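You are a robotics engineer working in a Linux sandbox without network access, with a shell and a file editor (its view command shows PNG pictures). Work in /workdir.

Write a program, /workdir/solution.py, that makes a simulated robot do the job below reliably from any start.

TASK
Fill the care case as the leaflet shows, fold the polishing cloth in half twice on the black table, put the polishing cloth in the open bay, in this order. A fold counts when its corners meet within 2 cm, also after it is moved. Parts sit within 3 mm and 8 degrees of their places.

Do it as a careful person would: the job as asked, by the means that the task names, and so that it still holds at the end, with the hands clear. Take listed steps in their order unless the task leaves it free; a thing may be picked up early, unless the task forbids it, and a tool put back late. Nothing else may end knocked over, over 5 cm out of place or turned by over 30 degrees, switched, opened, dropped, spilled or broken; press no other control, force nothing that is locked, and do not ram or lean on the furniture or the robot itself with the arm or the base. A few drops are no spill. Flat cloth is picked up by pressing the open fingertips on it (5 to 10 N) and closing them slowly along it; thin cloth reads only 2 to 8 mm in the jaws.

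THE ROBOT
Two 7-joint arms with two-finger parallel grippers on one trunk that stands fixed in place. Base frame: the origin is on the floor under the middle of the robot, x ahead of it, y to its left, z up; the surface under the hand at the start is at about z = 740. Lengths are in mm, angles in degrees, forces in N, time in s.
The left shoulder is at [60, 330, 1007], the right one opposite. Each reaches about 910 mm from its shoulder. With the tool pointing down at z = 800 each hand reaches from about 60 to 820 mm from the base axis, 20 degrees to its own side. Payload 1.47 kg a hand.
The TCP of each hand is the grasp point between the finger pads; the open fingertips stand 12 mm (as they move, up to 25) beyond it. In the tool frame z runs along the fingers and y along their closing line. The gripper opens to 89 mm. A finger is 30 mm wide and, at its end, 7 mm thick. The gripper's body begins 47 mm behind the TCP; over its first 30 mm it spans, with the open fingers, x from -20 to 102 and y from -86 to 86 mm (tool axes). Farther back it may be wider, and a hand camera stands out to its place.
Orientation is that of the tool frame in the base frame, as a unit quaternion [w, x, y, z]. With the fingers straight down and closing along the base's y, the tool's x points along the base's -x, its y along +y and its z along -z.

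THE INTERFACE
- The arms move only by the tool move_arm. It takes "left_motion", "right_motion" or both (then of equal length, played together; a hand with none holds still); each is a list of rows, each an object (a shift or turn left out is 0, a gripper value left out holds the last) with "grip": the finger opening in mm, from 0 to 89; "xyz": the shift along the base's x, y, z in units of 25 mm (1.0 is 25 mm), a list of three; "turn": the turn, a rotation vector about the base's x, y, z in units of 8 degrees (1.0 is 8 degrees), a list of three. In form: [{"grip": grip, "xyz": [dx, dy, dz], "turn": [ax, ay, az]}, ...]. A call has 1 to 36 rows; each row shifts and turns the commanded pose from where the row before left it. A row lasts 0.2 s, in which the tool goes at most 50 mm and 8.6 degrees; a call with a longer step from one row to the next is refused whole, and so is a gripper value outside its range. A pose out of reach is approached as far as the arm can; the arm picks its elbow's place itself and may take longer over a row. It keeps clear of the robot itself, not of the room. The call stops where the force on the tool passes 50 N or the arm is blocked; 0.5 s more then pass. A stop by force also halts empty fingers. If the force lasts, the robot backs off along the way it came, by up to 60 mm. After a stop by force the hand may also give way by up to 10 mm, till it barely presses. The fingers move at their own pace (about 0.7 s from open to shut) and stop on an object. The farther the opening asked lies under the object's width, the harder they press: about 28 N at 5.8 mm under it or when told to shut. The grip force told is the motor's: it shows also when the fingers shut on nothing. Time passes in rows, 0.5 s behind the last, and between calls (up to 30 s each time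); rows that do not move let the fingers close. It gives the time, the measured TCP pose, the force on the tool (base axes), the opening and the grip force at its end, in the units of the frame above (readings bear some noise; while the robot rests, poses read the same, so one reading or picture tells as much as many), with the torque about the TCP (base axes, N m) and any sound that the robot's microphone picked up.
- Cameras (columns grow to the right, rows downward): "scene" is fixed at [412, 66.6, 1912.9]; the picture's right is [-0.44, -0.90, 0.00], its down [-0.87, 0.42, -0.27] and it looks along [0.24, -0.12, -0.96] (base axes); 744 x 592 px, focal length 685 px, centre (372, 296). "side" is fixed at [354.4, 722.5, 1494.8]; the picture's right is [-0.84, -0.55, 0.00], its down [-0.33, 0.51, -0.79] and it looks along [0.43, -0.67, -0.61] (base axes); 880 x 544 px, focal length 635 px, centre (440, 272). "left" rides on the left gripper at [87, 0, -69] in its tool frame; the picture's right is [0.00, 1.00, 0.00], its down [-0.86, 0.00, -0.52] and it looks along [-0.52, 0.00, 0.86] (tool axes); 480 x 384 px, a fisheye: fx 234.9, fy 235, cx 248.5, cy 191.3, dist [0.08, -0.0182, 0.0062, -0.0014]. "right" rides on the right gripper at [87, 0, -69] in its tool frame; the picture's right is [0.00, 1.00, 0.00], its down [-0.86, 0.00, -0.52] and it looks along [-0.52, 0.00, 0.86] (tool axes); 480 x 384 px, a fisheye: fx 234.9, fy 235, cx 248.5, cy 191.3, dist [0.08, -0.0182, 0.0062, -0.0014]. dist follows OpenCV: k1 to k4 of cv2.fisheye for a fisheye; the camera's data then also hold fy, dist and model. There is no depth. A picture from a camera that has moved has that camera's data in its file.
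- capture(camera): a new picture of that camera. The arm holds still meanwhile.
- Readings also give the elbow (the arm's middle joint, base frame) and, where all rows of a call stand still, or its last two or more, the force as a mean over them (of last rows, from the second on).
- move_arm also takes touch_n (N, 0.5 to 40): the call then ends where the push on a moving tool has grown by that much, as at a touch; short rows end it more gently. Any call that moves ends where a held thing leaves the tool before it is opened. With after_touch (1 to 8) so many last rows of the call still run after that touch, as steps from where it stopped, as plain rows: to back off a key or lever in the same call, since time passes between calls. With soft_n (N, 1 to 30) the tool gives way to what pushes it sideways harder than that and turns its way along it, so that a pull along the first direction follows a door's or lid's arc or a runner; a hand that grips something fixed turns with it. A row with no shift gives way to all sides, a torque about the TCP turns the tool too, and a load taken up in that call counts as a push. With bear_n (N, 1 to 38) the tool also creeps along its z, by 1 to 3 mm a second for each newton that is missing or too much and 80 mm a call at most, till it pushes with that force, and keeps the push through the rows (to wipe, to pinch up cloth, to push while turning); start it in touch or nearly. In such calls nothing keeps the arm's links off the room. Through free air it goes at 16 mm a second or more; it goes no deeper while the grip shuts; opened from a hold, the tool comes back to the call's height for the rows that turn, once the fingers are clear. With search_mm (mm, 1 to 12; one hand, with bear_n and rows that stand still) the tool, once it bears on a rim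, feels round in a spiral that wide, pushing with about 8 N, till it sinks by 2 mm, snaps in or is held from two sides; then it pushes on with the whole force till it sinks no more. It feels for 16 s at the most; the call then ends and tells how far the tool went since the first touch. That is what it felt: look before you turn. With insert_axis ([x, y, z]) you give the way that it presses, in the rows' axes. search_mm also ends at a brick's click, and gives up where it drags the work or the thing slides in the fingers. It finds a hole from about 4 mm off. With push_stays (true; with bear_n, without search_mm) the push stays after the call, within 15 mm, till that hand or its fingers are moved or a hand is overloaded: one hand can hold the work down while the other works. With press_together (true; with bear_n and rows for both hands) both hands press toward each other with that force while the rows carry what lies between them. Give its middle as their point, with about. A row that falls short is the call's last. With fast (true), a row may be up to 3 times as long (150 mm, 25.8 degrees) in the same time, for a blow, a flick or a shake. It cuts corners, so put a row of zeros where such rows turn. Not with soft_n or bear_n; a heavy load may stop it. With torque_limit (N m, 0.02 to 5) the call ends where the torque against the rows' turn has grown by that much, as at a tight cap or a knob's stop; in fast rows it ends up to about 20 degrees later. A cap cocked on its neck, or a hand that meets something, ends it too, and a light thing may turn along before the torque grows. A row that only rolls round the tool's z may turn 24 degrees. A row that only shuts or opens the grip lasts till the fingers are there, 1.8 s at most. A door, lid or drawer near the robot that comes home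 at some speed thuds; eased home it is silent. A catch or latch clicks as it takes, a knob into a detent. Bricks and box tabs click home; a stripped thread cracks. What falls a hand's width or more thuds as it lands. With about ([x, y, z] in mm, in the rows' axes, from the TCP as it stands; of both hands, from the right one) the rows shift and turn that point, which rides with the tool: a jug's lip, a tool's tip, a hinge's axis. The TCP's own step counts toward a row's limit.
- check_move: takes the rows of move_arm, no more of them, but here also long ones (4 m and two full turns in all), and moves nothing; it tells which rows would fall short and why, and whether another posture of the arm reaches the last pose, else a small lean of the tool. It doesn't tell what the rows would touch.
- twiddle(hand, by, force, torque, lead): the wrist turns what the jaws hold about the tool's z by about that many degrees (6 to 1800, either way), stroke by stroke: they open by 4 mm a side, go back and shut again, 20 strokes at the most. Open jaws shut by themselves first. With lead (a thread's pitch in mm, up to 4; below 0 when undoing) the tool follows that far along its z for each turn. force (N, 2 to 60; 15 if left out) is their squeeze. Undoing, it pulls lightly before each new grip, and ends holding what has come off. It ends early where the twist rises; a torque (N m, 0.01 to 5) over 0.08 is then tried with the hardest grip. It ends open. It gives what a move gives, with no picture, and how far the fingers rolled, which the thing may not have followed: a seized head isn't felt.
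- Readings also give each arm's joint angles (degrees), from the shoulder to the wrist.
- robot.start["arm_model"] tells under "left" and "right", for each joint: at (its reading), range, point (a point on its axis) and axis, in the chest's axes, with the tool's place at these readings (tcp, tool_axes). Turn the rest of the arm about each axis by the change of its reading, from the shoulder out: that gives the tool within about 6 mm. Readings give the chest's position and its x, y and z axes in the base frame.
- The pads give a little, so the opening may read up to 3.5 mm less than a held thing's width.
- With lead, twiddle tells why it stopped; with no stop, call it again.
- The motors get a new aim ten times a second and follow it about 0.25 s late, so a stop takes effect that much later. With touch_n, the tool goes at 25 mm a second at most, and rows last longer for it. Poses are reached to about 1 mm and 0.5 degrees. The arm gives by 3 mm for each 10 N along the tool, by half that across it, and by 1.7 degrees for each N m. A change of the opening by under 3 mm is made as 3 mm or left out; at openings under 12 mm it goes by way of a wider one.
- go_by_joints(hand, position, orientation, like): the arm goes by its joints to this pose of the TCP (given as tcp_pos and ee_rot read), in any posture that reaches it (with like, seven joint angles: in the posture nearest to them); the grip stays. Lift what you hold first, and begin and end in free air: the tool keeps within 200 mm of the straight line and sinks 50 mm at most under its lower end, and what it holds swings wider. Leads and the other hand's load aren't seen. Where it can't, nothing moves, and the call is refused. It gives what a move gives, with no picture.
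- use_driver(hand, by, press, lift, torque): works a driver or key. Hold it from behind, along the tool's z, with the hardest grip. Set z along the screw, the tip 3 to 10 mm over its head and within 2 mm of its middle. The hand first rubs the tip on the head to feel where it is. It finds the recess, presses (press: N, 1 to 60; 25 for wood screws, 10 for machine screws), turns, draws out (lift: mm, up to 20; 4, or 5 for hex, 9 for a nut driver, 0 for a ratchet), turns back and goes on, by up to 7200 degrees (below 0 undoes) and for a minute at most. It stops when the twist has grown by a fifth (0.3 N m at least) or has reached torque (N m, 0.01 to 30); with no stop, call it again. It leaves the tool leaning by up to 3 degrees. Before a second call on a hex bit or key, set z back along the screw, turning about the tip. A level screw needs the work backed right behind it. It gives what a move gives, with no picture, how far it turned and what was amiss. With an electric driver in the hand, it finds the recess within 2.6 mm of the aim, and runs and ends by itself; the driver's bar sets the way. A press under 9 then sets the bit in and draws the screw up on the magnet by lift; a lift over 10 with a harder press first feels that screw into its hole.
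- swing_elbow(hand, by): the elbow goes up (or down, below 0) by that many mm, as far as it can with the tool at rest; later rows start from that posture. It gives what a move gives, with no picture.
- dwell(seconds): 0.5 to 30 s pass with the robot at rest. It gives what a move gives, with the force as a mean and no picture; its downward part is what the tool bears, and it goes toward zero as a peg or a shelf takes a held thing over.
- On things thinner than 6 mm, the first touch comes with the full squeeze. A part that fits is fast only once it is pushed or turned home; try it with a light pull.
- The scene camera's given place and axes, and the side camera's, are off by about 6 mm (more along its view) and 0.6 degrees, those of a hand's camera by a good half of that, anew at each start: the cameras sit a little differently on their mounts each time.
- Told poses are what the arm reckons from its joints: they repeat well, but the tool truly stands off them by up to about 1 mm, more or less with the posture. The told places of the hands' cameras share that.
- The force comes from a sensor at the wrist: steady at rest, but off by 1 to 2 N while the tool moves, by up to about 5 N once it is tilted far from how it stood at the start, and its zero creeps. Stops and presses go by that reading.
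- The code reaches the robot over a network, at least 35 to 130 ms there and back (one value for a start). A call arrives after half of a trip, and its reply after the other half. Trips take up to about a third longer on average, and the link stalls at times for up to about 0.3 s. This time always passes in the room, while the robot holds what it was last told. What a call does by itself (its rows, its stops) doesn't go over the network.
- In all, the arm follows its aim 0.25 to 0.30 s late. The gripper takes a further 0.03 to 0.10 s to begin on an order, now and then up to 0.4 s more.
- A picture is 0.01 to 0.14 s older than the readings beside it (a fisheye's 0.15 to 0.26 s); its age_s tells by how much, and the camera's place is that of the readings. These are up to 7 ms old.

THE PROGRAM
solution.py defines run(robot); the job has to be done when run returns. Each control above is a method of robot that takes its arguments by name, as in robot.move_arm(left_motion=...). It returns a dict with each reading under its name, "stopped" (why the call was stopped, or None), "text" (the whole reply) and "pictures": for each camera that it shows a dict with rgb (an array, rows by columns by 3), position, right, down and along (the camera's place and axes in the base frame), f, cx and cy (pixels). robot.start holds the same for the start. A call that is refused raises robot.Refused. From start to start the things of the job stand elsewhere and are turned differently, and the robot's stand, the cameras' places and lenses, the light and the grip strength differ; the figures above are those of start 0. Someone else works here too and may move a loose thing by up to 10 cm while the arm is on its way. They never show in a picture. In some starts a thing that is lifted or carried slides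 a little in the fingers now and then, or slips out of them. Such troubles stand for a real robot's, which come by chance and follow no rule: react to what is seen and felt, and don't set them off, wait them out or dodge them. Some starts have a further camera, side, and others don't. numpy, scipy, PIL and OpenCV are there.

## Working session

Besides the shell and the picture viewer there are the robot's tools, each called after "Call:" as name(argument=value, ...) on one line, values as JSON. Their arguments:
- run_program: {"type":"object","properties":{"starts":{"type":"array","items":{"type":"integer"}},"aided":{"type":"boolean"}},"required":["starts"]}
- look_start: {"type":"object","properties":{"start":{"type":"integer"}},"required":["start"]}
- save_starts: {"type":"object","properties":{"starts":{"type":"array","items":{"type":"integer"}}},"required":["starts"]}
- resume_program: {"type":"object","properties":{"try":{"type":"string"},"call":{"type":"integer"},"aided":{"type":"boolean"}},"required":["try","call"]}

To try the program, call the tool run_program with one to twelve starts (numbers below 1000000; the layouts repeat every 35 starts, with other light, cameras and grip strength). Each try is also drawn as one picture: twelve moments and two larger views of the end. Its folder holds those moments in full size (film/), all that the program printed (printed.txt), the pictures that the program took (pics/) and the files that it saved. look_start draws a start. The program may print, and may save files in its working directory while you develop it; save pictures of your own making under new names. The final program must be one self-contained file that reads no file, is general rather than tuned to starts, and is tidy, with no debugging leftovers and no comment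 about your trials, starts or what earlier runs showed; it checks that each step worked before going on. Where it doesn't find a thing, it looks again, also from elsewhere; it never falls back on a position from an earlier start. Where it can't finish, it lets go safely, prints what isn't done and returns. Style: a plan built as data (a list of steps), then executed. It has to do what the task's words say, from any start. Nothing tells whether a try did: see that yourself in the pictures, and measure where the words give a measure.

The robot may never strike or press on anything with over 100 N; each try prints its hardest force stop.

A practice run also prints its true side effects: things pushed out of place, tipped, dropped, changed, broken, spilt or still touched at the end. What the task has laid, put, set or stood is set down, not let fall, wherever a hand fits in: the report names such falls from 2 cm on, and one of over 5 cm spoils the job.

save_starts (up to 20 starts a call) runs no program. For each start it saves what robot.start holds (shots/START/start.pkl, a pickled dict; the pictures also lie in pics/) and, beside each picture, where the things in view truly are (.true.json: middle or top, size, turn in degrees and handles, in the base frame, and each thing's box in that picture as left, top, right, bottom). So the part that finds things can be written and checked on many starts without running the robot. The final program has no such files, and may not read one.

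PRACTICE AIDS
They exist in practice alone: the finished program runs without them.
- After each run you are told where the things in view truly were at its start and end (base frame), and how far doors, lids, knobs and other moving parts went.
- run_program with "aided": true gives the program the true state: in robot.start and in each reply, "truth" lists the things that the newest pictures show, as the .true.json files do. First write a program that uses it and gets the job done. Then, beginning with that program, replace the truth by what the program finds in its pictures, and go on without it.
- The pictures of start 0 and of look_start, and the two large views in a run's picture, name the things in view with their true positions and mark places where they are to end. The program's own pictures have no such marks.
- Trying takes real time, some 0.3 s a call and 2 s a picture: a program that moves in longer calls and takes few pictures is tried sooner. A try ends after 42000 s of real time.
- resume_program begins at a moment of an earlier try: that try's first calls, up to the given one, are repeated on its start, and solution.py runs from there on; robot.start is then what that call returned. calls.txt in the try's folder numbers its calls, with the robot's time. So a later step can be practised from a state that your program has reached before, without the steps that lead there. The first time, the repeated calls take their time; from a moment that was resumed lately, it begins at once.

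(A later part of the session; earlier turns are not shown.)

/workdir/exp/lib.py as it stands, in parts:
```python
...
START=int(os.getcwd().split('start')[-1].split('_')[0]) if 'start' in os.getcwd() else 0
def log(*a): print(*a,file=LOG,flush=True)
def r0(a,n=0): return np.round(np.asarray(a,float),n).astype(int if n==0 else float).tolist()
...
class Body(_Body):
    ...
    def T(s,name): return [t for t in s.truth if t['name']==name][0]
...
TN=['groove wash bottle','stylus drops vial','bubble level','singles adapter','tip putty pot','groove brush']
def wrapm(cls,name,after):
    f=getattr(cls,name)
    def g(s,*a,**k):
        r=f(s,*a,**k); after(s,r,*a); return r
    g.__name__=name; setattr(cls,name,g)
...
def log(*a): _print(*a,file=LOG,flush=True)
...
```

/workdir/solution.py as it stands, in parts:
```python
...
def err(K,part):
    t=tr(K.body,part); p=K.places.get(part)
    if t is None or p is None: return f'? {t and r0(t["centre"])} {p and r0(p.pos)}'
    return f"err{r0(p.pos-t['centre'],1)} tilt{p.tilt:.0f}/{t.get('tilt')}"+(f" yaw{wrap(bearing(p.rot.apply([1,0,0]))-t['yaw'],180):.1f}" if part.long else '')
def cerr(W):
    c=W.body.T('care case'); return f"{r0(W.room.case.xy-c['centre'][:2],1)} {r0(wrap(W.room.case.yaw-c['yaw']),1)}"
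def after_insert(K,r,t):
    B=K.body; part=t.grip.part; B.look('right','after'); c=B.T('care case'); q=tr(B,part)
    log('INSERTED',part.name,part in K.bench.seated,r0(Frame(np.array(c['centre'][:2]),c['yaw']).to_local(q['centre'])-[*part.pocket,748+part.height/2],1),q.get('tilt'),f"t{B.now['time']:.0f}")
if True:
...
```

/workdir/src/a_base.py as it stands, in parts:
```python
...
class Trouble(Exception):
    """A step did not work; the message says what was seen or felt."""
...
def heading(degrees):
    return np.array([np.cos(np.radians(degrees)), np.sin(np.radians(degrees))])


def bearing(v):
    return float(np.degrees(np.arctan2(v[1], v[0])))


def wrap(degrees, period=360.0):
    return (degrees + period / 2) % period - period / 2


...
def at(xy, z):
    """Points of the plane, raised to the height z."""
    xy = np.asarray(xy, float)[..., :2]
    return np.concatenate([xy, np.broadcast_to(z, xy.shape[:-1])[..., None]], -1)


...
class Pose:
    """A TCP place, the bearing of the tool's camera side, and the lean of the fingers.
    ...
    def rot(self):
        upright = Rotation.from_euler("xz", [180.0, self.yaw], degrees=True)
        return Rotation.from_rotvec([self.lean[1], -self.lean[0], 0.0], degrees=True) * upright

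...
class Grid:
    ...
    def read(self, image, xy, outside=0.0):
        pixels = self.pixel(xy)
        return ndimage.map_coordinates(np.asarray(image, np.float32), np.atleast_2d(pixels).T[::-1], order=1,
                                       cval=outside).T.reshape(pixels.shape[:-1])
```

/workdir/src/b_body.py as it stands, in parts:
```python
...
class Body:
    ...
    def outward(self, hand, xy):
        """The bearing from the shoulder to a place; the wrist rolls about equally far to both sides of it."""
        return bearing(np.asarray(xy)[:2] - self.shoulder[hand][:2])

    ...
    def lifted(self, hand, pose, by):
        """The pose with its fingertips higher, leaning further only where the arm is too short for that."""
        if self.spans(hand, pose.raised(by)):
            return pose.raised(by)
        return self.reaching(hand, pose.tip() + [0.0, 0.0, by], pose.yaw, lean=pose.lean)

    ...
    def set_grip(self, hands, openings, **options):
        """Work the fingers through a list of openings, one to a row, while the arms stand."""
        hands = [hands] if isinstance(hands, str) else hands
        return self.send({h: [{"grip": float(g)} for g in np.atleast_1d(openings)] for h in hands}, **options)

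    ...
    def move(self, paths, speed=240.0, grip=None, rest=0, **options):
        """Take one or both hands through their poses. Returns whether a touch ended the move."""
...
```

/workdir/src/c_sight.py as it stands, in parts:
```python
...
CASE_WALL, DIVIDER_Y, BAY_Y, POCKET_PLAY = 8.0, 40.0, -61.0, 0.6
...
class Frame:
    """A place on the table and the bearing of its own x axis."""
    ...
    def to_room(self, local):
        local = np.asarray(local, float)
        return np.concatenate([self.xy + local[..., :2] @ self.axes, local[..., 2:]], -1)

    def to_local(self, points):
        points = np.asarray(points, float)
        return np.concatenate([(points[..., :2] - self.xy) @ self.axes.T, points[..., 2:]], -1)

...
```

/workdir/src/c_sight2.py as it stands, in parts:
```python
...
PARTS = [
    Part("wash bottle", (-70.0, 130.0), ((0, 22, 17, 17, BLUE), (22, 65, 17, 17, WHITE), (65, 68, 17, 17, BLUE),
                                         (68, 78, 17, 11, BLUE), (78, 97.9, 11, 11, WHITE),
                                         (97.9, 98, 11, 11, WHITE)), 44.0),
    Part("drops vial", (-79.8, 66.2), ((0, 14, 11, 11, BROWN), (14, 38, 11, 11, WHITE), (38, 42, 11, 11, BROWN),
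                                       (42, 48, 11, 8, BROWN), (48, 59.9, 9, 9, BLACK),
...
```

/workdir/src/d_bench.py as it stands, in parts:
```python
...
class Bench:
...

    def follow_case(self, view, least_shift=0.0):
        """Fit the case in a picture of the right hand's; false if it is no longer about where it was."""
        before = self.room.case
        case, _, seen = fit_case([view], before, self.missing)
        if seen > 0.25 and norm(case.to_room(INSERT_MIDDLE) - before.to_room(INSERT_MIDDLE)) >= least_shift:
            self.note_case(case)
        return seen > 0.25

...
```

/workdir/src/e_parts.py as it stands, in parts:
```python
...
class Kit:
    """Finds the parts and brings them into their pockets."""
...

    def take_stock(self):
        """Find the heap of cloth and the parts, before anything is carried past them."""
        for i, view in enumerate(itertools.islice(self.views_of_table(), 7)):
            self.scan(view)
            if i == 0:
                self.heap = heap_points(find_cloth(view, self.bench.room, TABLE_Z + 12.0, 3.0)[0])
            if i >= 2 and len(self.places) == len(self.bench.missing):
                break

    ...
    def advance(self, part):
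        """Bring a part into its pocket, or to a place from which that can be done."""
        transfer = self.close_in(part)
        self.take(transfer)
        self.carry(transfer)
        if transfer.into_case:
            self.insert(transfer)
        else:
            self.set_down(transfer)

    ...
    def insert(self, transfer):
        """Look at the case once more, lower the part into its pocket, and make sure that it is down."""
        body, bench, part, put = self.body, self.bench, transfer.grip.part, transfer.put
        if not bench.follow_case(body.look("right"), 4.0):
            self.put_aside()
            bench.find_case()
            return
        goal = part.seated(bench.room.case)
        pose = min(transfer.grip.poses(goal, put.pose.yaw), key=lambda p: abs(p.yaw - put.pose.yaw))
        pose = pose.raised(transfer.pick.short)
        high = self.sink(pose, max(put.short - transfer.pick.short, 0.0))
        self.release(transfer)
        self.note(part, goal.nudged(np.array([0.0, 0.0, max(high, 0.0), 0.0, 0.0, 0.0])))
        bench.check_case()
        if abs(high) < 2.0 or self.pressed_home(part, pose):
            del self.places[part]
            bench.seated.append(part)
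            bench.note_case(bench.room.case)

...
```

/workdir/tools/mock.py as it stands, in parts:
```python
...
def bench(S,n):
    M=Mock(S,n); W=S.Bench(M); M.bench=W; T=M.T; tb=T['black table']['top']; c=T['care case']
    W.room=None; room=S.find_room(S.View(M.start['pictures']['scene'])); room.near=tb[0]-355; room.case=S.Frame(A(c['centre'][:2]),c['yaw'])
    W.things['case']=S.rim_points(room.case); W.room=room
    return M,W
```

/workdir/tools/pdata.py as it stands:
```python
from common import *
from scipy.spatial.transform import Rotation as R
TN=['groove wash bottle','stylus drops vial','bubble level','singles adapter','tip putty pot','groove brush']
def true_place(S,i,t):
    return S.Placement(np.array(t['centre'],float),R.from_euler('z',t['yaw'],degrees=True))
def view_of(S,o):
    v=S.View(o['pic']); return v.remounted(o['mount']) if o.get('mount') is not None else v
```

```bash
cd /workdir; timeout 500 python3 tools/t_kit.py 0 3 5 8 15 22 29; cat exp/cl6.py exp/e8.py exp/e9.py
```

```text
0 445 r-16/g24/s0/y-63 r-30/g24/s9/y-64 l-16/g24/s0/y18> r-16/g24/s6/y-140 l0/g24/s0/y-20> r0/g24/s0/y-65 r0/g24/s6/y-33 r-16E/g9/s0/y-27 {} t173 cpu30
3 295 l0/g24/s0/y-59> r0/g24/s0/y-32 r-16/g24/s9/y39 r-24/g24/s6/y46 l0/g24/s0/y-106> r-8/g24/s0/y-48 l0/g24/s0/y-38> r-8/g24/s9/y-78 l0/g24/s0/y30> r-8/g24/s9/y-63 {'left roll@fly': 175, 'left hits@carry': 0} t219 cpu38
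5 295 r-16/g24/s0/y-7 l0/g24/s0/y-45> r0/g24/s9/y-132 l0/g24/s0/y-30> r-16/g24/s6/y-6 l0/g24/s0/y-46> r0/g24/s0/y9 r0/g24/s6/y-57 r0/g24/s9/y-40 {} t179 cpu40
8 395 l0/g24/s0/y-41> r0/g24/s0/y-31 r0/g24/s9/y-21 l0/g24/s0/y-29> r16/g24/s6/y-61 r-8/g24/s0/y-100 l0/g24/s0/y-8> r0/g24/s6/y-49 l0/g24/s0/y-1> r0/g24/s9/y-31 {} t196 cpu33
15 445 l0/g24/s0/y-33> r-30/g24/s0/y-57 r-16/g24/s9/y-31 l0/g24/s0/y-63> r-30/g24/s9/y-29 r-36/g24/s0/y-45 r-24/g24/s9/y-58 l0/g24/s0/y4> r-16E/g9/s0/y46 {} t185 cpu10
22 295 r0/g24/s0/y-81 l0/g24/s0/y-6> r0/g24/s9/y-75 r-24/g24/s6/y-186 r-16/g24/s0/y-149 l0/g24/s0/y-30> r0/g24/s6/y-47 l-16/g24/s0/y45> r0/g24/s9/y-96 {'right roll@fly': 171} t190 cpu39
29 195 l0/g24/s0/y-29> r0/g24/s0/y-41 l0/g24/s0/y-34> r0/g24/s9/y-55 r16/g24/s6/y7 l0/g24/s0/y-21> r0/g24/s0/y-56 r0/g24/s6/y-62 r0E/g9/s0/y-54 {} t181 cpu35
def place(B):
    tb=B.T('black table')['top']; c=B.T('care case')
    ym=c['centre'][1]+abs(np.sin(np.radians(c['yaw'])))*108+abs(np.cos(np.radians(c['yaw'])))*166
    return tb[0]-355, max(ym+190,30)
def unpinch(B,hs,g,f=5):
    B.send({h:[{}]*4+grip_rows(np.linspace(6,g,8))+[{}] for h in hs},bear_n=f)
    for h in hs: B.aim[h]=B.measured(h)
def lay2(B,tips,yaws,d,hang,start,drop,lean,tag):
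    def both(s,z,l=0): return {h:leaned(B,h,at(tips[h]+d*(s+start),740+z),yaws[h],-d*l) for h in tips}
    B.move(path(both(-start,hang+25),both(-15,hang+25)),speed=120,rest=2)
    log('HANG',[B.gap(h) for h in tips],r0(740+hang+25-B.corners()[:,2]),spread(B))
    B.move(path(both(0,hang),both(80,55,lean/2),both(125,20,lean),both(drop,12,lean)),speed=120)
    B.set_grip(list(tips),[26])
    B.move(path(both(drop+18,22,lean),both(drop+48,24,lean),both(drop+55,80,0)),speed=120)
    go_home(B,list(tips)); B.look('scene','fold'+tag)
def fold_1(B,g,f,lean):
    near,far=order(B); c=B.corners()[:,:2]
    v=unit(c[near['left']]-c[near['right']]); u=-across(v)
    L=max(norm(c[far[h]]-c[near[h]]) for h in HANDS); L=315 if norm(c[near['left']]-c[near['right']])<304 else 295
    Ps={h:pinch_pose(B,h,c[near[h]]+unit(c[far[h]]-c[near[h]])*(L/2)-SIDE[h]*v*16,u,g,SIDE[h]*80) for h in HANDS}
    B.move({h:[over(B,h,P,70),P.raised(25)] for h,P in Ps.items()},grip=g,speed=240)
    for h in HANDS: B.look(h,'hover1')
    press_close(B,Ps,g,f)
    e=B.corners()[:,:2]
    log('PINCH1',g,f,[(B.gap(h),r0([(Ps[h].pos[:2]-e[near[h]])@u,(e[far[h]]-Ps[h].pos[:2])@u])) for h in HANDS])
    x0=B.T('black table')['top'][0]-355
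    lay2(B,{h:Ps[h].tip(g)[:2] for h in HANDS},{h:Ps[h].yaw for h in HANDS},-u,135,(Ps['left'].pos[0]+Ps['right'].pos[0])/2-max(x0+230,560),165,lean,'1')
    e=B.corners()
    log('FOLD1',[r0(e[far[h]]-e[near[h]]) for h in HANDS],B.T('polishing cloth')['top_z'])
    return near,far
def press_close(B,Ps,g,f,n=10):
    B.move({h:P.raised(3) for h,P in Ps.items()},speed=50,pressing=True,grip=g)
    B.send({h:[{}]*5+grip_rows(np.linspace(g,0,n+1))+[{},{}] for h in Ps},bear_n=f)
    try: B.move({h:P.raised(20) for h,P in Ps.items()},speed=50,rest=2)
    except Trouble as e: log('LIFT',e)
def survey(B,h,xy,tag,z=1000):
    yaw=B.outward(h,xy)
    B.move({h:B.reaching(h,at(np.asarray(xy[:2])+heading(yaw)*20,z),yaw)},speed=240,grip=89); B.look(h,tag)
def to_bay(B,cd,g,f):
    h='right'; m=sq_centre(B); bay=B.T('open bay')
    P=pinch_pose(B,h,m,cd,g,0)
    B.move({h:[over(B,h,P,70),P.raised(25)]},grip=g,speed=240)
    B.move({h:P.raised(8)},speed=50,pressing=True)
    B.send({h:[{}]*5+grip_rows(np.linspace(g,0,13))+[{},{}]},bear_n=f); B.aim[h]=B.measured(h)
    Z=Pose.by_tip(P.tip(g),P.yaw,P.lean)
    B.move({h:[Z.raised(25),Z.raised(150)]},speed=100,rest=2); B.look('side','hang4')
    log('HELD',g,f,B.gap(h),r0(B.corners()[:,2]-890),spread(B))
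    yaw=P.yaw+wrap(bay['yaw']-P.yaw,90)
    Q=B.reaching(h,bay['top'],yaw)
    B.move({h:[B.reaching(h,Q.tip()+[0,0,150],yaw),Q.raised(60),Q.raised(8)]},speed=120,pressing=True)
    B.send({h:[{}]*5+grip_rows(np.linspace(6,g,15))+[{}]},bear_n=6); B.aim[h]=B.measured(h)
    B.move({h:over(B,h,B.aim[h],120)},speed=150); B.look(h,'bay')
    go_home(B,[h]); B.look('side','bay')
    log('BAY',spread(B),B.cl(),B.T('polishing cloth')['top_z'])
def sq_centre(B): return np.array(B.T('polishing cloth')['centre'][:2])
STARTS=[1,4,22,6,8,13,16,5,7,12,17,29]
def experiment(B):
    k=STARTS.index(START); lean=[0,15][k%2]
    B.move({h:home(h) for h in HANDS},speed=240); B.look('scene')
    B.verbose=False; clear_parts(B,380); B.verbose=True
    survey(B,'left',sq_centre(B),'heap')
    corner_pinch(B,'left',2,0)
    c=B.corners()
    B.move({'left':B.reaching('left',at(c[3][:2]+[150,170],820),B.aim['left'].yaw+45)})
    survey(B,'right',c[3],'second',900)
    corner_pinch(B,'right',3,-20)
    hang_lay(B,1); flat(B)
    survey(B,'left',sq_centre(B),'laid')
    for i in range(2):
        smooth_far(B)
        if B.T('polishing cloth')['lies_open']>=.99: break
    go_home(B); B.look('scene','smooth')
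    log('VAR',lean)
    near,far=fold_1(B,76,10,lean)
    x0,Y=place(B)
    survey(B,'left',sq_centre(B),'fold1',940)
    turn_cloth(B,near,far,max(x0+175,480),Y-40)
    fold_2b(B,near,far,78,10,lean)
    survey(B,'left',sq_centre(B),'fold2',900)
    cds=[heading(90),heading(0)]
    f=[10,10,16][k%3]
    carry2(B,'left',sq_centre(B),cds[k//2%2],88,f,[20,0])
    to_bay(B,cds[1-k//2%2],88,f)
def spread_(B):
    c=B.corners(); return r0([norm(c[i]-c[j]) for i,j in ((0,1),(1,2),(2,3),(3,0),(0,2),(1,3))])
def which(B,k):
    if k is None: return None
    d=np.linalg.norm(B.corners()[:,:2]-k.xy,axis=1); return f"c{d.argmin()}/{d.min():.0f}/s{k.score:.2f}"
def wrapm(cls,name,after):
    f=getattr(cls,name)
    def g(s,*a,**k):
        r=f(s,*a,**k); after(s,r,*a); return r
    g.__name__=name; setattr(cls,name,g)
wrapm(Cloth,'choose_corners',lambda s,r:log('CHOSE',which(s.body,r[0]),which(s.body,r[1])))
wrapm(Cloth,'find_second',lambda s,r,*a:log('SECOND',which(s.body,r)))
wrapm(Cloth,'pinch',lambda s,r,p,*a:log('PINCH',[(s.body.gap(h),round(p[h].yaw),round(norm(p[h].lean))) for h in p]))
wrapm(Cloth,'hang_and_lay',lambda s,r,t:log('LAY',s.smoothings[0],r0(norm(s.held_at[0]-s.held_at[1])),r0(list(t.values()))))
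wrapm(Cloth,'smooth',lambda s,r,t:log('SMOOTH'))
wrapm(Cloth,'survey',lambda s,r,*a:log('SEEN',r0(r.sides),round(r.cover,2),'true',spread_(s.body),s.body.T('polishing cloth')['lies_open']))
STARTS=[1,4,5,7,6,8,12,20,13,16,17,0]
def attempt(C,f):
    try: f(); return True
    except Trouble as e: log('TROUBLE',e); C.let_go(); return False
def experiment(B):
    global CORNER_YAWS,OVER_EDGE,BACK_UP
    k=STARTS.index(START)
    if k%2: CORNER_YAWS=[(0,90.),(0,-90.),(1,70.),(1,-70.),(1,110.),(1,-110.),(4,0.),(4,180.)]; BACK_UP=True
    OVER_EDGE=(k//2+k)%2==0
    log('VAR along' if k%2 else 'VAR across','edge' if OVER_EDGE else 'shallow')
    W=Bench.__new__(Bench); W.body=B; W.things={}
    W.find_case(); c=B.T('care case'); log('CASE',r0(W.room.case.xy-c['centre'][:2],1),r0(wrap(W.room.case.yaw-c['yaw']),1),'near',r0(W.room.near-B.T('black table')['top'][0]+355),r0(B.mount['right'],2))
    B.park(); B.look('scene'); B.verbose=False; clear_parts(B,Cloth(W).middle[1]+250); B.verbose=True
    C=Cloth(W)
    for i in range(9):
        if C.lies_flat(): break
        attempt(C,C.open_out)
    else: log('NOT FLAT'); return
    log('FLAT after',i)
    if not attempt(C,C.fold): return
    log('HALVED',C.lies_halved()); attempt(C,C.turn); log('TURNED',C.lies_lengthwise())
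    if not attempt(C,C.fold): return
    log('QUARTERED',C.lies_quartered())
    attempt(C,C.stow); log('INBAY',C.lies_in_bay()); B.park(); B.look('side','end')
```

```bash
cd /workdir; cat > exp/p1.py <<'EOF'
def tr(B,part):
    try: return B.T(TN[PARTS.index(part)])
    except IndexError: return None
def err(K,part):
    t=tr(K.body,part); p=K.places.get(part)
    if t is None or p is None: return f'? {t and r0(t["centre"])} {t and t.get("tilt")} {p and r0(p.pos)}'
    return f"err{r0(p.pos-t['centre'],1)} tilt{p.tilt:.0f}/{t.get('tilt')}"+(f" yaw{wrap(bearing(p.rot.apply([1,0,0]))-t['yaw'],180):.1f}" if part.long else '')
def cerr(W):
    c=W.body.T('care case'); return f"{r0(W.room.case.xy-c['centre'][:2],1)} {r0(wrap(W.room.case.yaw-c['yaw']),1)}"
def after_insert(K,r,t):
    B=K.body; part=t.grip.part; c=B.T('care case'); q=tr(B,part)
    log('INSERTED',part.name,part in K.bench.seated,r0(Frame(np.array(c['centre'][:2]),c['yaw']).to_local(q['centre'])-[*part.pocket,748+part.height/2],1),q.get('tilt'),f"t{B.now['time']:.0f}")
wrapm(Bench,'find_case',lambda s,r:(setattr(s.body,'verbose',False),log('CASE',cerr(s),r0(s.body.mount['right'],2),s.room.leaflet and r0([*s.room.leaflet.xy,s.room.leaflet.yaw]))))
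wrapm(Bench,'follow_case',lambda s,r,*a:log('RECASE',r,cerr(s)))
wrapm(Kit,'take_stock',lambda s,r:log('STOCK',[err(s,p) for p in PARTS]))
wrapm(Kit,'measure',lambda s,r,h,p,*a:log('MEASURE',h,p.name,r,err(s,p)))
wrapm(Kit,'examine',lambda s,r,*a:log('EXAMINE',round(r.score),round(r.likeness,2),r0(r.placement.pos),round(r.placement.tilt)))
wrapm(Kit,'search',lambda s,r,p:log('SEARCH',p.name,err(s,p)))
wrapm(Kit,'close_in',lambda s,t,p:log('PLAN',p.name,t.hand,t.grip.pitch,t.grip.by_ends,t.into_case,t.pick.gap,t.put.short))
wrapm(Kit,'lower',lambda s,r,*a:log('LOWER',round(r,1)))
wrapm(Kit,'sink',lambda s,r,*a:log('SINK',round(r,1)))
wrapm(Kit,'pressed_home',lambda s,r,*a:log('PRESSED',r))
wrapm(Kit,'insert',after_insert)
EOF
cat > exp/p2.py <<'EOF'
UPSET={40:0,41:1,44:2,47:3}
_carry=Kit.carry; _done=set()
def carry(K,t):
    part=t.grip.part; i=PARTS.index(part); B=K.body
    _carry(K,t)
    if START in UPSET and part not in _done and t.into_case and (i+UPSET[START])%2==0:
        _done.add(part); room=K.bench.room
        kind=['table','bay','cloth'][(i//2+UPSET[START])%3]
        xy={'table':t.pick.pose.pos[:2],'bay':room.case.to_room([0.,BAY_Y]),'cloth':K.heap[:,:2].mean(0)}[kind]
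        out=B.outward('right',xy)
        P=Pose(at(xy,900.),out,heading(out)*10)
        B.move({'right':[B.lifted('right',B.aim['right'],900-B.aim['right'].pos[2]),P]},speed=150)
        P=Pose(at(xy,800.+25*(kind=='cloth')+15*(kind=='bay')),out,heading(out+90)*(38+t.grip.pitch*0))
        B.move({'right':P},speed=100); B.set_grip('right',[89.]); log('DROP',part.name,kind)
        raise Trouble('dropped')
Kit.carry=carry
EOF
./build.sh src/a_base.py src/b_body.py src/c_sight.py src/c_sight2.py src/d_bench.py src/e_parts.py src/f_cloth.py src/g_plan.py exp/lib.py exp/p1.py exp/p2.py; python3 -c "import ast;ast.parse(open('solution.py').read())"; cat tools/common.py tools/pdata.py
```

```text
import pickle, json, glob, os, numpy as np, cv2
def load(s): return pickle.load(open(f'/workdir/shots/{s}/start.pkl','rb'))
def truth(s):
    out={}
    for f in sorted(glob.glob(f'/workdir/shots/{s}/pics/*.true.json')):
        for t in json.load(open(f))['things']: out.setdefault(t['name'],t)
    return out
def save(name,rgb): cv2.imwrite('/workdir/view/'+name,np.ascontiguousarray(rgb[...,::-1]))
def tile(ims,n):
    h=max(i.shape[0] for i in ims); w=max(i.shape[1] for i in ims)
    r=(len(ims)+n-1)//n
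    o=np.zeros((r*h,n*w,3),np.uint8)
    for k,i in enumerate(ims): o[k//n*h:k//n*h+i.shape[0],k%n*w:k%n*w+i.shape[1]]=i
    return o
def label(im,t):
    im=np.ascontiguousarray(im).copy(); cv2.putText(im,str(t),(5,22),0,0.7,(255,255,0),2); return im
def pics(run,pat='*'):
    return sorted(f for f in glob.glob(f'/workdir/runs/{run}/pics/{pat}.png'))
def rd(f): return cv2.imread(f)[...,::-1].copy()
def pic(f):
    p=json.load(open(f[:-4]+'.json')); p['rgb']=rd(f); return p
def zoom(im,k): return cv2.resize(im,None,fx=k,fy=k,interpolation=cv2.INTER_CUBIC if k>1 else cv2.INTER_AREA)
def nm(f): return os.path.basename(f)[:-4]
def obs(run):
    out=[]
    for f in sorted(glob.glob(f'/workdir/runs/{run}/obs/*.pkl')):
        o=pickle.load(open(f,'rb')); o['pic']['rgb']=rd(f'/workdir/runs/{run}/pics/'+o['file']); o['k']=int(f[-7:-4]); o['run']=run
        o['T']={t['name']:t for t in o['truth']}; out.append(o)
    return out
def runs(n): return sorted((os.path.basename(p) for p in glob.glob(f'/workdir/runs/{n:03d}_*')),key=lambda r:int(r.split('start')[1].split('_')[0]))
def src(*names):
    import types,sys
    m=types.ModuleType('S'); sys.modules['S']=m
    for f in sorted(glob.glob('/workdir/src/*.py')):
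        if not names or os.path.basename(f)[0] in names: exec(compile(open(f).read(),f,'exec'),m.__dict__)
    return m
def top(S,o,half=220,cell=1.0,z=743,centre=None,mark=True,gamma=.8):
    v=S.View(o['pic']); c=o['T'].get('polishing cloth')
    if o.get('mount') is not None: v=v.remounted(o['mount'])
    g=S.Grid(centre if centre is not None else c['centre'],half,cell)
    im=v.sample(S.at(g.xy,z)); im=((im/255.)**gamma*255).astype(np.uint8)
    if mark and c:
        for i,p in enumerate(c['own_corners']):
            u=g.pixel(v.on_level(v.project(p),z)).astype(int); cv2.circle(im,tuple(u.tolist()),4,(0,255,255),1); cv2.putText(im,str(i),tuple((u+5).tolist()),0,.4,(0,255,255))
    return label(im,f"{o['run'].split('start')[1]}:{o['k']} {o['tag']}")
from common import *
from scipy.spatial.transform import Rotation as R
TN=['groove wash bottle','stylus drops vial','bubble level','singles adapter','tip putty pot','groove brush']
def true_place(S,i,t):
    return S.Placement(np.array(t['centre'],float),R.from_euler('z',t['yaw'],degrees=True))
def view_of(S,o):
    v=S.View(o['pic']); return v.remounted(o['mount']) if o.get('mount') is not None else v
```

Call:
run_program(starts=[2,10,11,14,15,18,19,29,40,41,44,47], aided=true)

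```text
start 2: the program ran to its end; ended at 442 s after 228 calls; force stops 0; side effects: none; picture: runs/019_start2/film.png
truly, at the start (base frame, mm): care case middle [714.0, -365.0, 760.0], turned 110.0 degrees; groove wash bottle middle [781.0, 114.0, 789.0], turned -48.0 degrees; stylus drops vial middle [549.0, 260.0, 770.0], turned -32.0 degrees; bubble level middle [491.0, 469.0, 756.0], turned 128.0 degrees; singles adapter middle [684.0, 526.0, 759.0], turned -71.0 degrees; tip putty pot middle [563.0, 169.0, 760.0], turned -47.0 degrees; groove brush middle [603.0, 342.0, 759.0], turned -25.0 degrees; polishing cloth middle [689.0, 132.0, 758.0], its own corners [[656.0, 253.0, 741.0], [688.0, 152.0, 741.0], [794.0, 42.0, 741.0], [600.0, 96.0, 742.0]], 27% lying open; black table top [800.0, 30.0, 740.0], turned -90.0 degrees; open bay top [771.0, -344.0, 748.0], turned 110.0 degrees
truly, at the end (base frame, mm): care case middle [714.0, -365.0, 760.0], turned 110.0 degrees; groove wash bottle middle [615.0, -475.0, 797.0], turned -28.0 degrees; stylus drops vial middle [679.0, -462.0, 778.0], turned -87.0 degrees; bubble level middle [592.0, -408.0, 764.0], turned 88.0 degrees; singles adapter middle [567.0, -343.0, 767.0], turned -126.0 degrees; tip putty pot middle [626.0, -313.0, 768.0], turned -67.0 degrees; groove brush middle [652.0, -387.0, 767.0], turned -70.0 degrees; polishing cloth middle [689.0, 132.0, 758.0], its own corners [[656.0, 253.0, 741.0], [688.0, 152.0, 741.0], [794.0, 42.0, 741.0], [600.0, 96.0, 742.0]], 27% lying open; black table top [800.0, 30.0, 740.0], turned -90.0 degrees; open bay top [771.0, -344.0, 748.0], turned 110.0 degrees

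start 10: the program ran to its end; ended at 513 s after 287 calls; force stops 0; side effects: none; picture: runs/019_start10/film.png
truly, at the start (base frame, mm): care case middle [697.0, -252.0, 760.0], turned 40.0 degrees; groove wash bottle middle [827.0, 291.0, 789.0], turned 7.0 degrees; stylus drops vial middle [485.0, 482.0, 770.0], turned 102.0 degrees; bubble level middle [549.0, 458.0, 756.0], turned 124.0 degrees; singles adapter middle [499.0, 365.0, 759.0], turned 161.0 degrees; tip putty pot middle [674.0, 340.0, 760.0], turned -103.0 degrees; groove brush middle [731.0, 427.0, 759.0], turned 116.0 degrees; polishing cloth middle [688.0, 42.0, 760.0], its own corners [[672.0, 150.0, 741.0], [694.0, 40.0, 741.0], [788.0, -43.0, 745.0], [616.0, 78.0, 761.0]], 24% lying open; black table top [800.0, 30.0, 740.0], turned -90.0 degrees; open bay top [736.0, -299.0, 748.0], turned 40.0 degrees
truly, at the end (base frame, mm): care case middle [697.0, -253.0, 760.0], turned 40.0 degrees; groove wash bottle middle [561.0, -198.0, 797.0], turned 14.0 degrees; stylus drops vial middle [593.0, -253.0, 778.0], turned 51.0 degrees; bubble level middle [615.0, -153.0, 764.0], turned -161.0 degrees; singles adapter middle [667.0, -108.0, 767.0], turned 151.0 degrees; tip putty pot middle [715.0, -152.0, 768.0], turned -138.0 degrees; groove brush middle [654.0, -202.0, 767.0], turned -140.0 degrees; polishing cloth middle [688.0, 42.0, 760.0], its own corners [[672.0, 150.0, 741.0], [694.0, 40.0, 741.0], [788.0, -43.0, 746.0], [616.0, 78.0, 761.0]], 23% lying open; black table top [800.0, 30.0, 740.0], turned -90.0 degrees; open bay top [736.0, -300.0, 748.0], turned 40.0 degrees

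start 11: the program ran to its end; ended at 418 s after 226 calls; force stops 0; side effects: none; picture: runs/019_start11/film.png
truly, at the start (base frame, mm): care case middle [546.0, -489.0, 760.0], turned 49.0 degrees; groove wash bottle middle [716.0, 121.0, 789.0], turned -60.0 degrees; stylus drops vial middle [600.0, 79.0, 770.0], turned 20.0 degrees; bubble level middle [582.0, 315.0, 756.0], turned -85.0 degrees; singles adapter middle [337.0, 358.0, 759.0], turned 172.0 degrees; tip putty pot middle [351.0, 119.0, 760.0], turned 74.0 degrees; groove brush middle [454.0, 239.0, 759.0], turned 34.0 degrees; polishing cloth middle [524.0, -28.0, 762.0], its own corners [[490.0, 80.0, 741.0], [539.0, -22.0, 741.0], [616.0, -46.0, 741.0], [448.0, -37.0, 742.0]], 21% lying open; black table top [650.0, -120.0, 740.0], turned -90.0 degrees; open bay top [592.0, -530.0, 748.0], turned 49.0 degrees
truly, at the end (base frame, mm): care case middle [544.0, -486.0, 760.0], turned 48.0 degrees; groove wash bottle middle [401.0, -452.0, 797.0], turned -56.0 degrees; stylus drops vial middle [442.0, -502.0, 778.0], turned -37.0 degrees; bubble level middle [447.0, -401.0, 764.0], turned -98.0 degrees; singles adapter middle [494.0, -347.0, 767.0], turned 176.0 degrees; tip putty pot middle [547.0, -385.0, 768.0], turned 15.0 degrees; groove brush middle [495.0, -442.0, 767.0], turned -131.0 degrees; polishing cloth middle [524.0, -28.0, 762.0], its own corners [[490.0, 80.0, 741.0], [539.0, -22.0, 741.0], [616.0, -46.0, 741.0], [448.0, -37.0, 742.0]], 21% lying open; black table top [650.0, -120.0, 740.0], turned -90.0 degrees; open bay top [590.0, -527.0, 748.0], turned 48.0 degrees

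start 14: the program ran to its end; ended at 348 s after 178 calls; force stops 0; side effects: none; picture: runs/019_start14/film.png
truly, at the start (base frame, mm): care case middle [563.0, -368.0, 760.0], turned -73.0 degrees; groove wash bottle middle [671.0, 210.0, 789.0], turned -76.0 degrees; stylus drops vial middle [515.0, 306.0, 770.0], turned 35.0 degrees; bubble level middle [682.0, 89.0, 756.0], turned -119.0 degrees; singles adapter middle [492.0, 33.0, 759.0], turned 92.0 degrees; tip putty pot middle [684.0, 273.0, 760.0], turned 158.0 degrees; groove brush middle [494.0, 202.0, 759.0], turned -130.0 degrees; polishing cloth middle [550.0, -45.0, 756.0], its own corners [[529.0, 66.0, 741.0], [548.0, -31.0, 741.0], [654.0, -152.0, 741.0], [442.0, -95.0, 741.0]], 30% lying open; black table top [700.0, -120.0, 740.0], turned -90.0 degrees; open bay top [505.0, -385.0, 748.0], turned -73.0 degrees
truly, at the end (base frame, mm): care case middle [564.0, -368.0, 760.0], turned -73.0 degrees; groove wash bottle middle [668.0, -264.0, 797.0], turned -76.0 degrees; stylus drops vial middle [603.0, -272.0, 778.0], turned -107.0 degrees; bubble level middle [689.0, -331.0, 764.0], turned -115.0 degrees; singles adapter middle [709.0, -398.0, 767.0], turned 77.0 degrees; tip putty pot middle [650.0, -424.0, 768.0], turned 103.0 degrees; groove brush middle [628.0, -349.0, 767.0], turned -73.0 degrees; polishing cloth middle [550.0, -45.0, 756.0], its own corners [[529.0, 66.0, 741.0], [548.0, -31.0, 741.0], [654.0, -152.0, 741.0], [442.0, -95.0, 741.0]], 30% lying open; black table top [700.0, -120.0, 740.0], turned -90.0 degrees; open bay top [505.0, -385.0, 748.0], turned -73.0 degrees

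start 15: the program ran to its end; ended at 465 s after 281 calls; force stops 0; side effects: none; picture: runs/019_start15/film.png
truly, at the start (base frame, mm): care case middle [739.0, -316.0, 760.0], turned -87.0 degrees; groove wash bottle middle [690.0, 411.0, 789.0], turned 18.0 degrees; stylus drops vial middle [532.0, 200.0, 770.0], turned 94.0 degrees; bubble level middle [558.0, 418.0, 756.0], turned 110.0 degrees; singles adapter middle [745.0, 150.0, 759.0], turned -117.0 degrees; tip putty pot middle [522.0, 308.0, 760.0], turned -44.0 degrees; groove brush middle [567.0, 500.0, 759.0], turned 43.0 degrees; polishing cloth middle [635.0, 50.0, 761.0], its own corners [[639.0, 188.0, 742.0], [644.0, 49.0, 741.0], [735.0, -5.0, 741.0], [544.0, 51.0, 741.0]], 22% lying open; black table top [800.0, -20.0, 740.0], turned -90.0 degrees; open bay top [678.0, -320.0, 748.0], turned -87.0 degrees
truly, at the end (base frame, mm): care case middle [740.0, -316.0, 760.0], turned -86.0 degrees; groove wash bottle middle [866.0, -238.0, 797.0], turned -24.0 degrees; stylus drops vial middle [801.0, -232.0, 778.0], turned 82.0 degrees; bubble level middle [870.0, -308.0, 764.0], turned 26.0 degrees; singles adapter middle [875.0, -377.0, 767.0], turned -179.0 degrees; tip putty pot middle [811.0, -389.0, 768.0], turned -113.0 degrees; groove brush middle [806.0, -311.0, 767.0], turned 94.0 degrees; polishing cloth middle [635.0, 50.0, 761.0], its own corners [[639.0, 188.0, 742.0], [644.0, 49.0, 741.0], [735.0, -5.0, 741.0], [544.0, 51.0, 741.0]], 22% lying open; black table top [800.0, -20.0, 740.0], turned -90.0 degrees; open bay top [679.0, -320.0, 748.0], turned -86.0 degrees

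start 18: the program ran to its end; ended at 492 s after 245 calls; force stops 0; side effects: none; picture: runs/019_start18/film.png
truly, at the start (base frame, mm): care case middle [626.0, -256.0, 760.0], turned -55.0 degrees; groove wash bottle middle [708.0, 340.0, 789.0], turned 88.0 degrees; stylus drops vial middle [494.0, 293.0, 770.0], turned -13.0 degrees; bubble level middle [613.0, 352.0, 756.0], turned -61.0 degrees; singles adapter middle [435.0, 277.0, 759.0], turned 166.0 degrees; tip putty pot middle [780.0, 224.0, 760.0], turned -170.0 degrees; groove brush middle [584.0, 488.0, 759.0], turned 28.0 degrees; polishing cloth middle [549.0, 130.0, 761.0], its own corners [[516.0, 244.0, 741.0], [554.0, 137.0, 741.0], [655.0, 49.0, 765.0], [514.0, 143.0, 753.0]], 21% lying open; black table top [700.0, 30.0, 740.0], turned -90.0 degrees; open bay top [576.0, -291.0, 748.0], turned -55.0 degrees
truly, at the end (base frame, mm): care case middle [626.0, -256.0, 760.0], turned -55.0 degrees; groove wash bottle middle [693.0, -124.0, 797.0], turned 27.0 degrees; stylus drops vial middle [634.0, -152.0, 778.0], turned -134.0 degrees; bubble level middle [733.0, -181.0, 764.0], turned -74.0 degrees; singles adapter middle [773.0, -238.0, 767.0], turned 96.0 degrees; tip putty pot middle [725.0, -281.0, 768.0], turned 129.0 degrees; groove brush middle [681.0, -218.0, 767.0], turned -55.0 degrees; polishing cloth middle [549.0, 130.0, 761.0], its own corners [[516.0, 244.0, 741.0], [554.0, 137.0, 741.0], [655.0, 49.0, 765.0], [514.0, 143.0, 753.0]], 21% lying open; black table top [700.0, 30.0, 740.0], turned -90.0 degrees; open bay top [576.0, -291.0, 748.0], turned -55.0 degrees

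start 19: the program ran to its end; ended at 384 s after 189 calls; force stops 0; side effects: none; picture: runs/019_start19/film.png
truly, at the start (base frame, mm): care case middle [640.0, -454.0, 760.0], turned -2.0 degrees; groove wash bottle middle [477.0, 209.0, 789.0], turned 117.0 degrees; stylus drops vial middle [657.0, 57.0, 770.0], turned 54.0 degrees; bubble level middle [743.0, 311.0, 756.0], turned 93.0 degrees; singles adapter middle [542.0, 293.0, 759.0], turned 30.0 degrees; tip putty pot middle [726.0, 223.0, 760.0], turned -143.0 degrees; groove brush middle [464.0, 132.0, 759.0], turned -29.0 degrees; polishing cloth middle [578.0, -32.0, 762.0], its own corners [[558.0, 91.0, 743.0], [582.0, -26.0, 741.0], [657.0, -80.0, 745.0], [522.0, -12.0, 741.0]], 21% lying open; black table top [750.0, -120.0, 740.0], turned -90.0 degrees; open bay top [638.0, -515.0, 748.0], turned -2.0 degrees
truly, at the end (base frame, mm): care case middle [640.0, -454.0, 760.0], turned -2.0 degrees; groove wash bottle middle [575.0, -322.0, 797.0], turned 70.0 degrees; stylus drops vial middle [562.0, -386.0, 778.0], turned 24.0 degrees; bubble level middle [644.0, -323.0, 764.0], turned -65.0 degrees; singles adapter middle [714.0, -326.0, 767.0], turned -16.0 degrees; tip putty pot middle [721.0, -390.0, 768.0], turned 134.0 degrees; groove brush middle [643.0, -388.0, 767.0], turned -1.0 degrees; polishing cloth middle [578.0, -32.0, 762.0], its own corners [[558.0, 91.0, 743.0], [582.0, -26.0, 741.0], [657.0, -80.0, 745.0], [522.0, -12.0, 741.0]], 21% lying open; black table top [750.0, -120.0, 740.0], turned -90.0 degrees; open bay top [638.0, -515.0, 748.0], turned -2.0 degrees

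start 29: the program ran to its end; ended at 394 s after 203 calls; force stops 0; side effects: none; picture: runs/019_start29/film.png
truly, at the start (base frame, mm): care case middle [455.0, -385.0, 760.0], turned -103.0 degrees; groove wash bottle middle [548.0, 383.0, 789.0], turned -123.0 degrees; stylus drops vial middle [467.0, 406.0, 770.0], turned -74.0 degrees; bubble level middle [366.0, 276.0, 756.0], turned -20.0 degrees; singles adapter middle [680.0, 269.0, 759.0], turned -86.0 degrees; tip putty pot middle [463.0, 169.0, 760.0], turned -116.0 degrees; groove brush middle [276.0, 227.0, 759.0], turned 131.0 degrees; polishing cloth middle [374.0, -26.0, 761.0], its own corners [[337.0, 88.0, 741.0], [346.0, -30.0, 741.0], [460.0, -72.0, 748.0], [310.0, -10.0, 741.0]], 24% lying open; black table top [550.0, -120.0, 740.0], turned -90.0 degrees; open bay top [396.0, -371.0, 748.0], turned -103.0 degrees; care kit leaflet middle [757.0, -151.0, 873.0], turned -91.0 degrees
truly, at the end (base frame, mm): care case middle [456.0, -386.0, 760.0], turned -103.0 degrees; groove wash bottle middle [599.0, -348.0, 797.0], turned -154.0 degrees; stylus drops vial middle [538.0, -323.0, 778.0], turned 172.0 degrees; bubble level middle [583.0, -415.0, 764.0], turned -18.0 degrees; singles adapter middle [565.0, -485.0, 767.0], turned -160.0 degrees; tip putty pot middle [502.0, -477.0, 768.0], turned -176.0 degrees; groove brush middle [520.0, -401.0, 767.0], turned 77.0 degrees; polishing cloth middle [374.0, -26.0, 761.0], its own corners [[337.0, 88.0, 741.0], [346.0, -30.0, 741.0], [460.0, -72.0, 748.0], [310.0, -10.0, 741.0]], 24% lying open; black table top [550.0, -120.0, 740.0], turned -90.0 degrees; open bay top [396.0, -371.0, 748.0], turned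 -103.0 degrees

start 40: the program ran to its end; ended at 888 s after 480 calls; force stops 0; side effects: none; picture: runs/019_start40/film.png
truly, at the start (base frame, mm): care case middle [571.0, -311.0, 760.0], turned 137.0 degrees; groove wash bottle middle [638.0, 171.0, 789.0], turned 99.0 degrees; stylus drops vial middle [344.0, 491.0, 770.0], turned -151.0 degrees; bubble level middle [444.0, 398.0, 756.0], turned 68.0 degrees; singles adapter middle [664.0, 494.0, 759.0], turned 24.0 degrees; tip putty pot middle [346.0, 214.0, 760.0], turned 104.0 degrees; groove brush middle [396.0, 131.0, 759.0], turned 177.0 degrees; polishing cloth middle [463.0, 67.0, 757.0], its own corners [[458.0, 170.0, 741.0], [449.0, 70.0, 741.0], [534.0, -6.0, 746.0], [389.0, 94.0, 741.0]], 25% lying open; black table top [650.0, 30.0, 740.0], turned -90.0 degrees; open bay top [612.0, -267.0, 748.0], turned 137.0 degrees
truly, at the end (base frame, mm): care case middle [570.0, -311.0, 760.0], turned 137.0 degrees; groove wash bottle middle [531.0, -453.0, 797.0], turned 43.0 degrees; stylus drops vial middle [583.0, -413.0, 778.0], turned 84.0 degrees; bubble level middle [481.0, -406.0, 764.0], turned -10.0 degrees; singles adapter middle [430.0, -357.0, 767.0], turned -10.0 degrees; tip putty pot middle [469.0, -305.0, 768.0], turned 87.0 degrees; groove brush middle [525.0, -358.0, 767.0], turned 137.0 degrees; polishing cloth middle [459.0, 67.0, 755.0], its own corners [[458.0, 170.0, 741.0], [451.0, 70.0, 741.0], [532.0, -5.0, 745.0], [376.0, 92.0, 741.0]], 27% lying open; black table top [650.0, 30.0, 740.0], turned -90.0 degrees; open bay top [612.0, -266.0, 748.0], turned 137.0 degrees

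start 41: the program ran to its end; ended at 974 s after 432 calls; force stops 0; side effects: none; picture: runs/019_start41/film.png
truly, at the start (base frame, mm): care case middle [561.0, -441.0, 760.0], turned -163.0 degrees; groove wash bottle middle [439.0, 283.0, 789.0], turned -110.0 degrees; stylus drops vial middle [728.0, 19.0, 770.0], turned 132.0 degrees; bubble level middle [391.0, 193.0, 756.0], turned 0.0 degrees; singles adapter middle [631.0, 353.0, 759.0], turned -158.0 degrees; tip putty pot middle [408.0, 89.0, 760.0], turned -75.0 degrees; groove brush middle [641.0, 201.0, 759.0], turned -72.0 degrees; polishing cloth middle [547.0, -52.0, 757.0], its own corners [[515.0, 60.0, 741.0], [537.0, -28.0, 741.0], [657.0, -147.0, 741.0], [467.0, -79.0, 741.0]], 26% lying open; black table top [700.0, -70.0, 740.0], turned -90.0 degrees; open bay top [543.0, -383.0, 748.0], turned -163.0 degrees
truly, at the end (base frame, mm): care case middle [561.0, -441.0, 760.0], turned -163.0 degrees; groove wash bottle middle [667.0, -544.0, 797.0], turned 178.0 degrees; stylus drops vial middle [539.0, -353.0, 778.0], turned 97.0 degrees; bubble level middle [391.0, 193.0, 756.0], turned 0.0 degrees; singles adapter middle [631.0, 353.0, 759.0], turned -158.0 degrees; tip putty pot middle [408.0, 89.0, 760.0], turned -75.0 degrees; groove brush middle [641.0, 201.0, 759.0], turned -72.0 degrees; polishing cloth middle [547.0, -52.0, 757.0], its own corners [[515.0, 60.0, 741.0], [537.0, -28.0, 741.0], [657.0, -147.0, 741.0], [467.0, -79.0, 741.0]], 26% lying open; black table top [700.0, -70.0, 740.0], turned -90.0 degrees; open bay top [543.0, -383.0, 748.0], turned -163.0 degrees

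start 44: the program ran to its end; ended at 214 s after 91 calls; force stops 0; side effects: none; picture: runs/019_start44/film.png
truly, at the start (base frame, mm): care case middle [677.0, -228.0, 760.0], turned 2.0 degrees; groove wash bottle middle [582.0, 236.0, 789.0], turned 120.0 degrees; stylus drops vial middle [494.0, 360.0, 770.0], turned -30.0 degrees; bubble level middle [604.0, 407.0, 756.0], turned 157.0 degrees; singles adapter middle [782.0, 80.0, 759.0], turned -25.0 degrees; tip putty pot middle [759.0, 208.0, 760.0], turned -59.0 degrees; groove brush middle [763.0, 363.0, 759.0], turned 42.0 degrees; polishing cloth middle [614.0, 100.0, 764.0], its own corners [[581.0, 209.0, 742.0], [616.0, 95.0, 741.0], [710.0, 60.0, 750.0], [556.0, 139.0, 770.0]], 19% lying open; black table top [800.0, 30.0, 740.0], turned -90.0 degrees; open bay top [679.0, -289.0, 748.0], turned 2.0 degrees
truly, at the end (base frame, mm): care case middle [677.0, -228.0, 760.0], turned 2.0 degrees; groove wash bottle middle [649.0, 114.0, 760.0], turned 67.0 degrees; stylus drops vial middle [494.0, 360.0, 770.0], turned -30.0 degrees; bubble level middle [604.0, 407.0, 756.0], turned 157.0 degrees; singles adapter middle [782.0, 80.0, 759.0], turned -25.0 degrees; tip putty pot middle [759.0, 208.0, 760.0], turned -59.0 degrees; groove brush middle [763.0, 363.0, 759.0], turned 42.0 degrees; polishing cloth middle [617.0, 100.0, 757.0], its own corners [[578.0, 207.0, 743.0], [616.0, 95.0, 741.0], [711.0, 57.0, 748.0], [564.0, 142.0, 776.0]], 18% lying open; black table top [800.0, 30.0, 740.0], turned -90.0 degrees; open bay top [679.0, -289.0, 748.0], turned 2.0 degrees

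start 47: the program ran to its end; ended at 744 s after 382 calls; force stops 0; side effects: none; picture: runs/019_start47/film.png
truly, at the start (base frame, mm): care case middle [628.0, -441.0, 760.0], turned 173.0 degrees; groove wash bottle middle [704.0, 136.0, 789.0], turned 90.0 degrees; stylus drops vial middle [565.0, 202.0, 770.0], turned 65.0 degrees; bubble level middle [726.0, 457.0, 756.0], turned 146.0 degrees; singles adapter middle [480.0, 273.0, 759.0], turned 66.0 degrees; tip putty pot middle [397.0, 137.0, 760.0], turned 139.0 degrees; groove brush middle [573.0, 363.0, 759.0], turned 10.0 degrees; polishing cloth middle [557.0, -46.0, 763.0], its own corners [[556.0, 94.0, 747.0], [566.0, -40.0, 741.0], [619.0, -78.0, 745.0], [497.0, -26.0, 742.0]], 22% lying open; black table top [700.0, -70.0, 740.0], turned -90.0 degrees; open bay top [635.0, -380.0, 748.0], turned 173.0 degrees
truly, at the end (base frame, mm): care case middle [629.0, -440.0, 760.0], turned 173.0 degrees; groove wash bottle middle [684.0, -578.0, 797.0], turned 24.0 degrees; stylus drops vial middle [701.0, -515.0, 778.0], turned 26.0 degrees; bubble level middle [614.0, -569.0, 764.0], turned -3.0 degrees; singles adapter middle [543.0, -561.0, 767.0], turned 0.0 degrees; tip putty pot middle [544.0, -497.0, 768.0], turned 73.0 degrees; groove brush middle [620.0, -509.0, 775.0], turned 173.0 degrees; polishing cloth middle [559.0, -49.0, 757.0], its own corners [[531.0, 71.0, 755.0], [568.0, -37.0, 741.0], [630.0, -87.0, 743.0], [488.0, -30.0, 747.0]], 23% lying open; black table top [700.0, -70.0, 740.0], turned -90.0 degrees; open bay top [636.0, -380.0, 748.0], turned 173.0 degrees
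```

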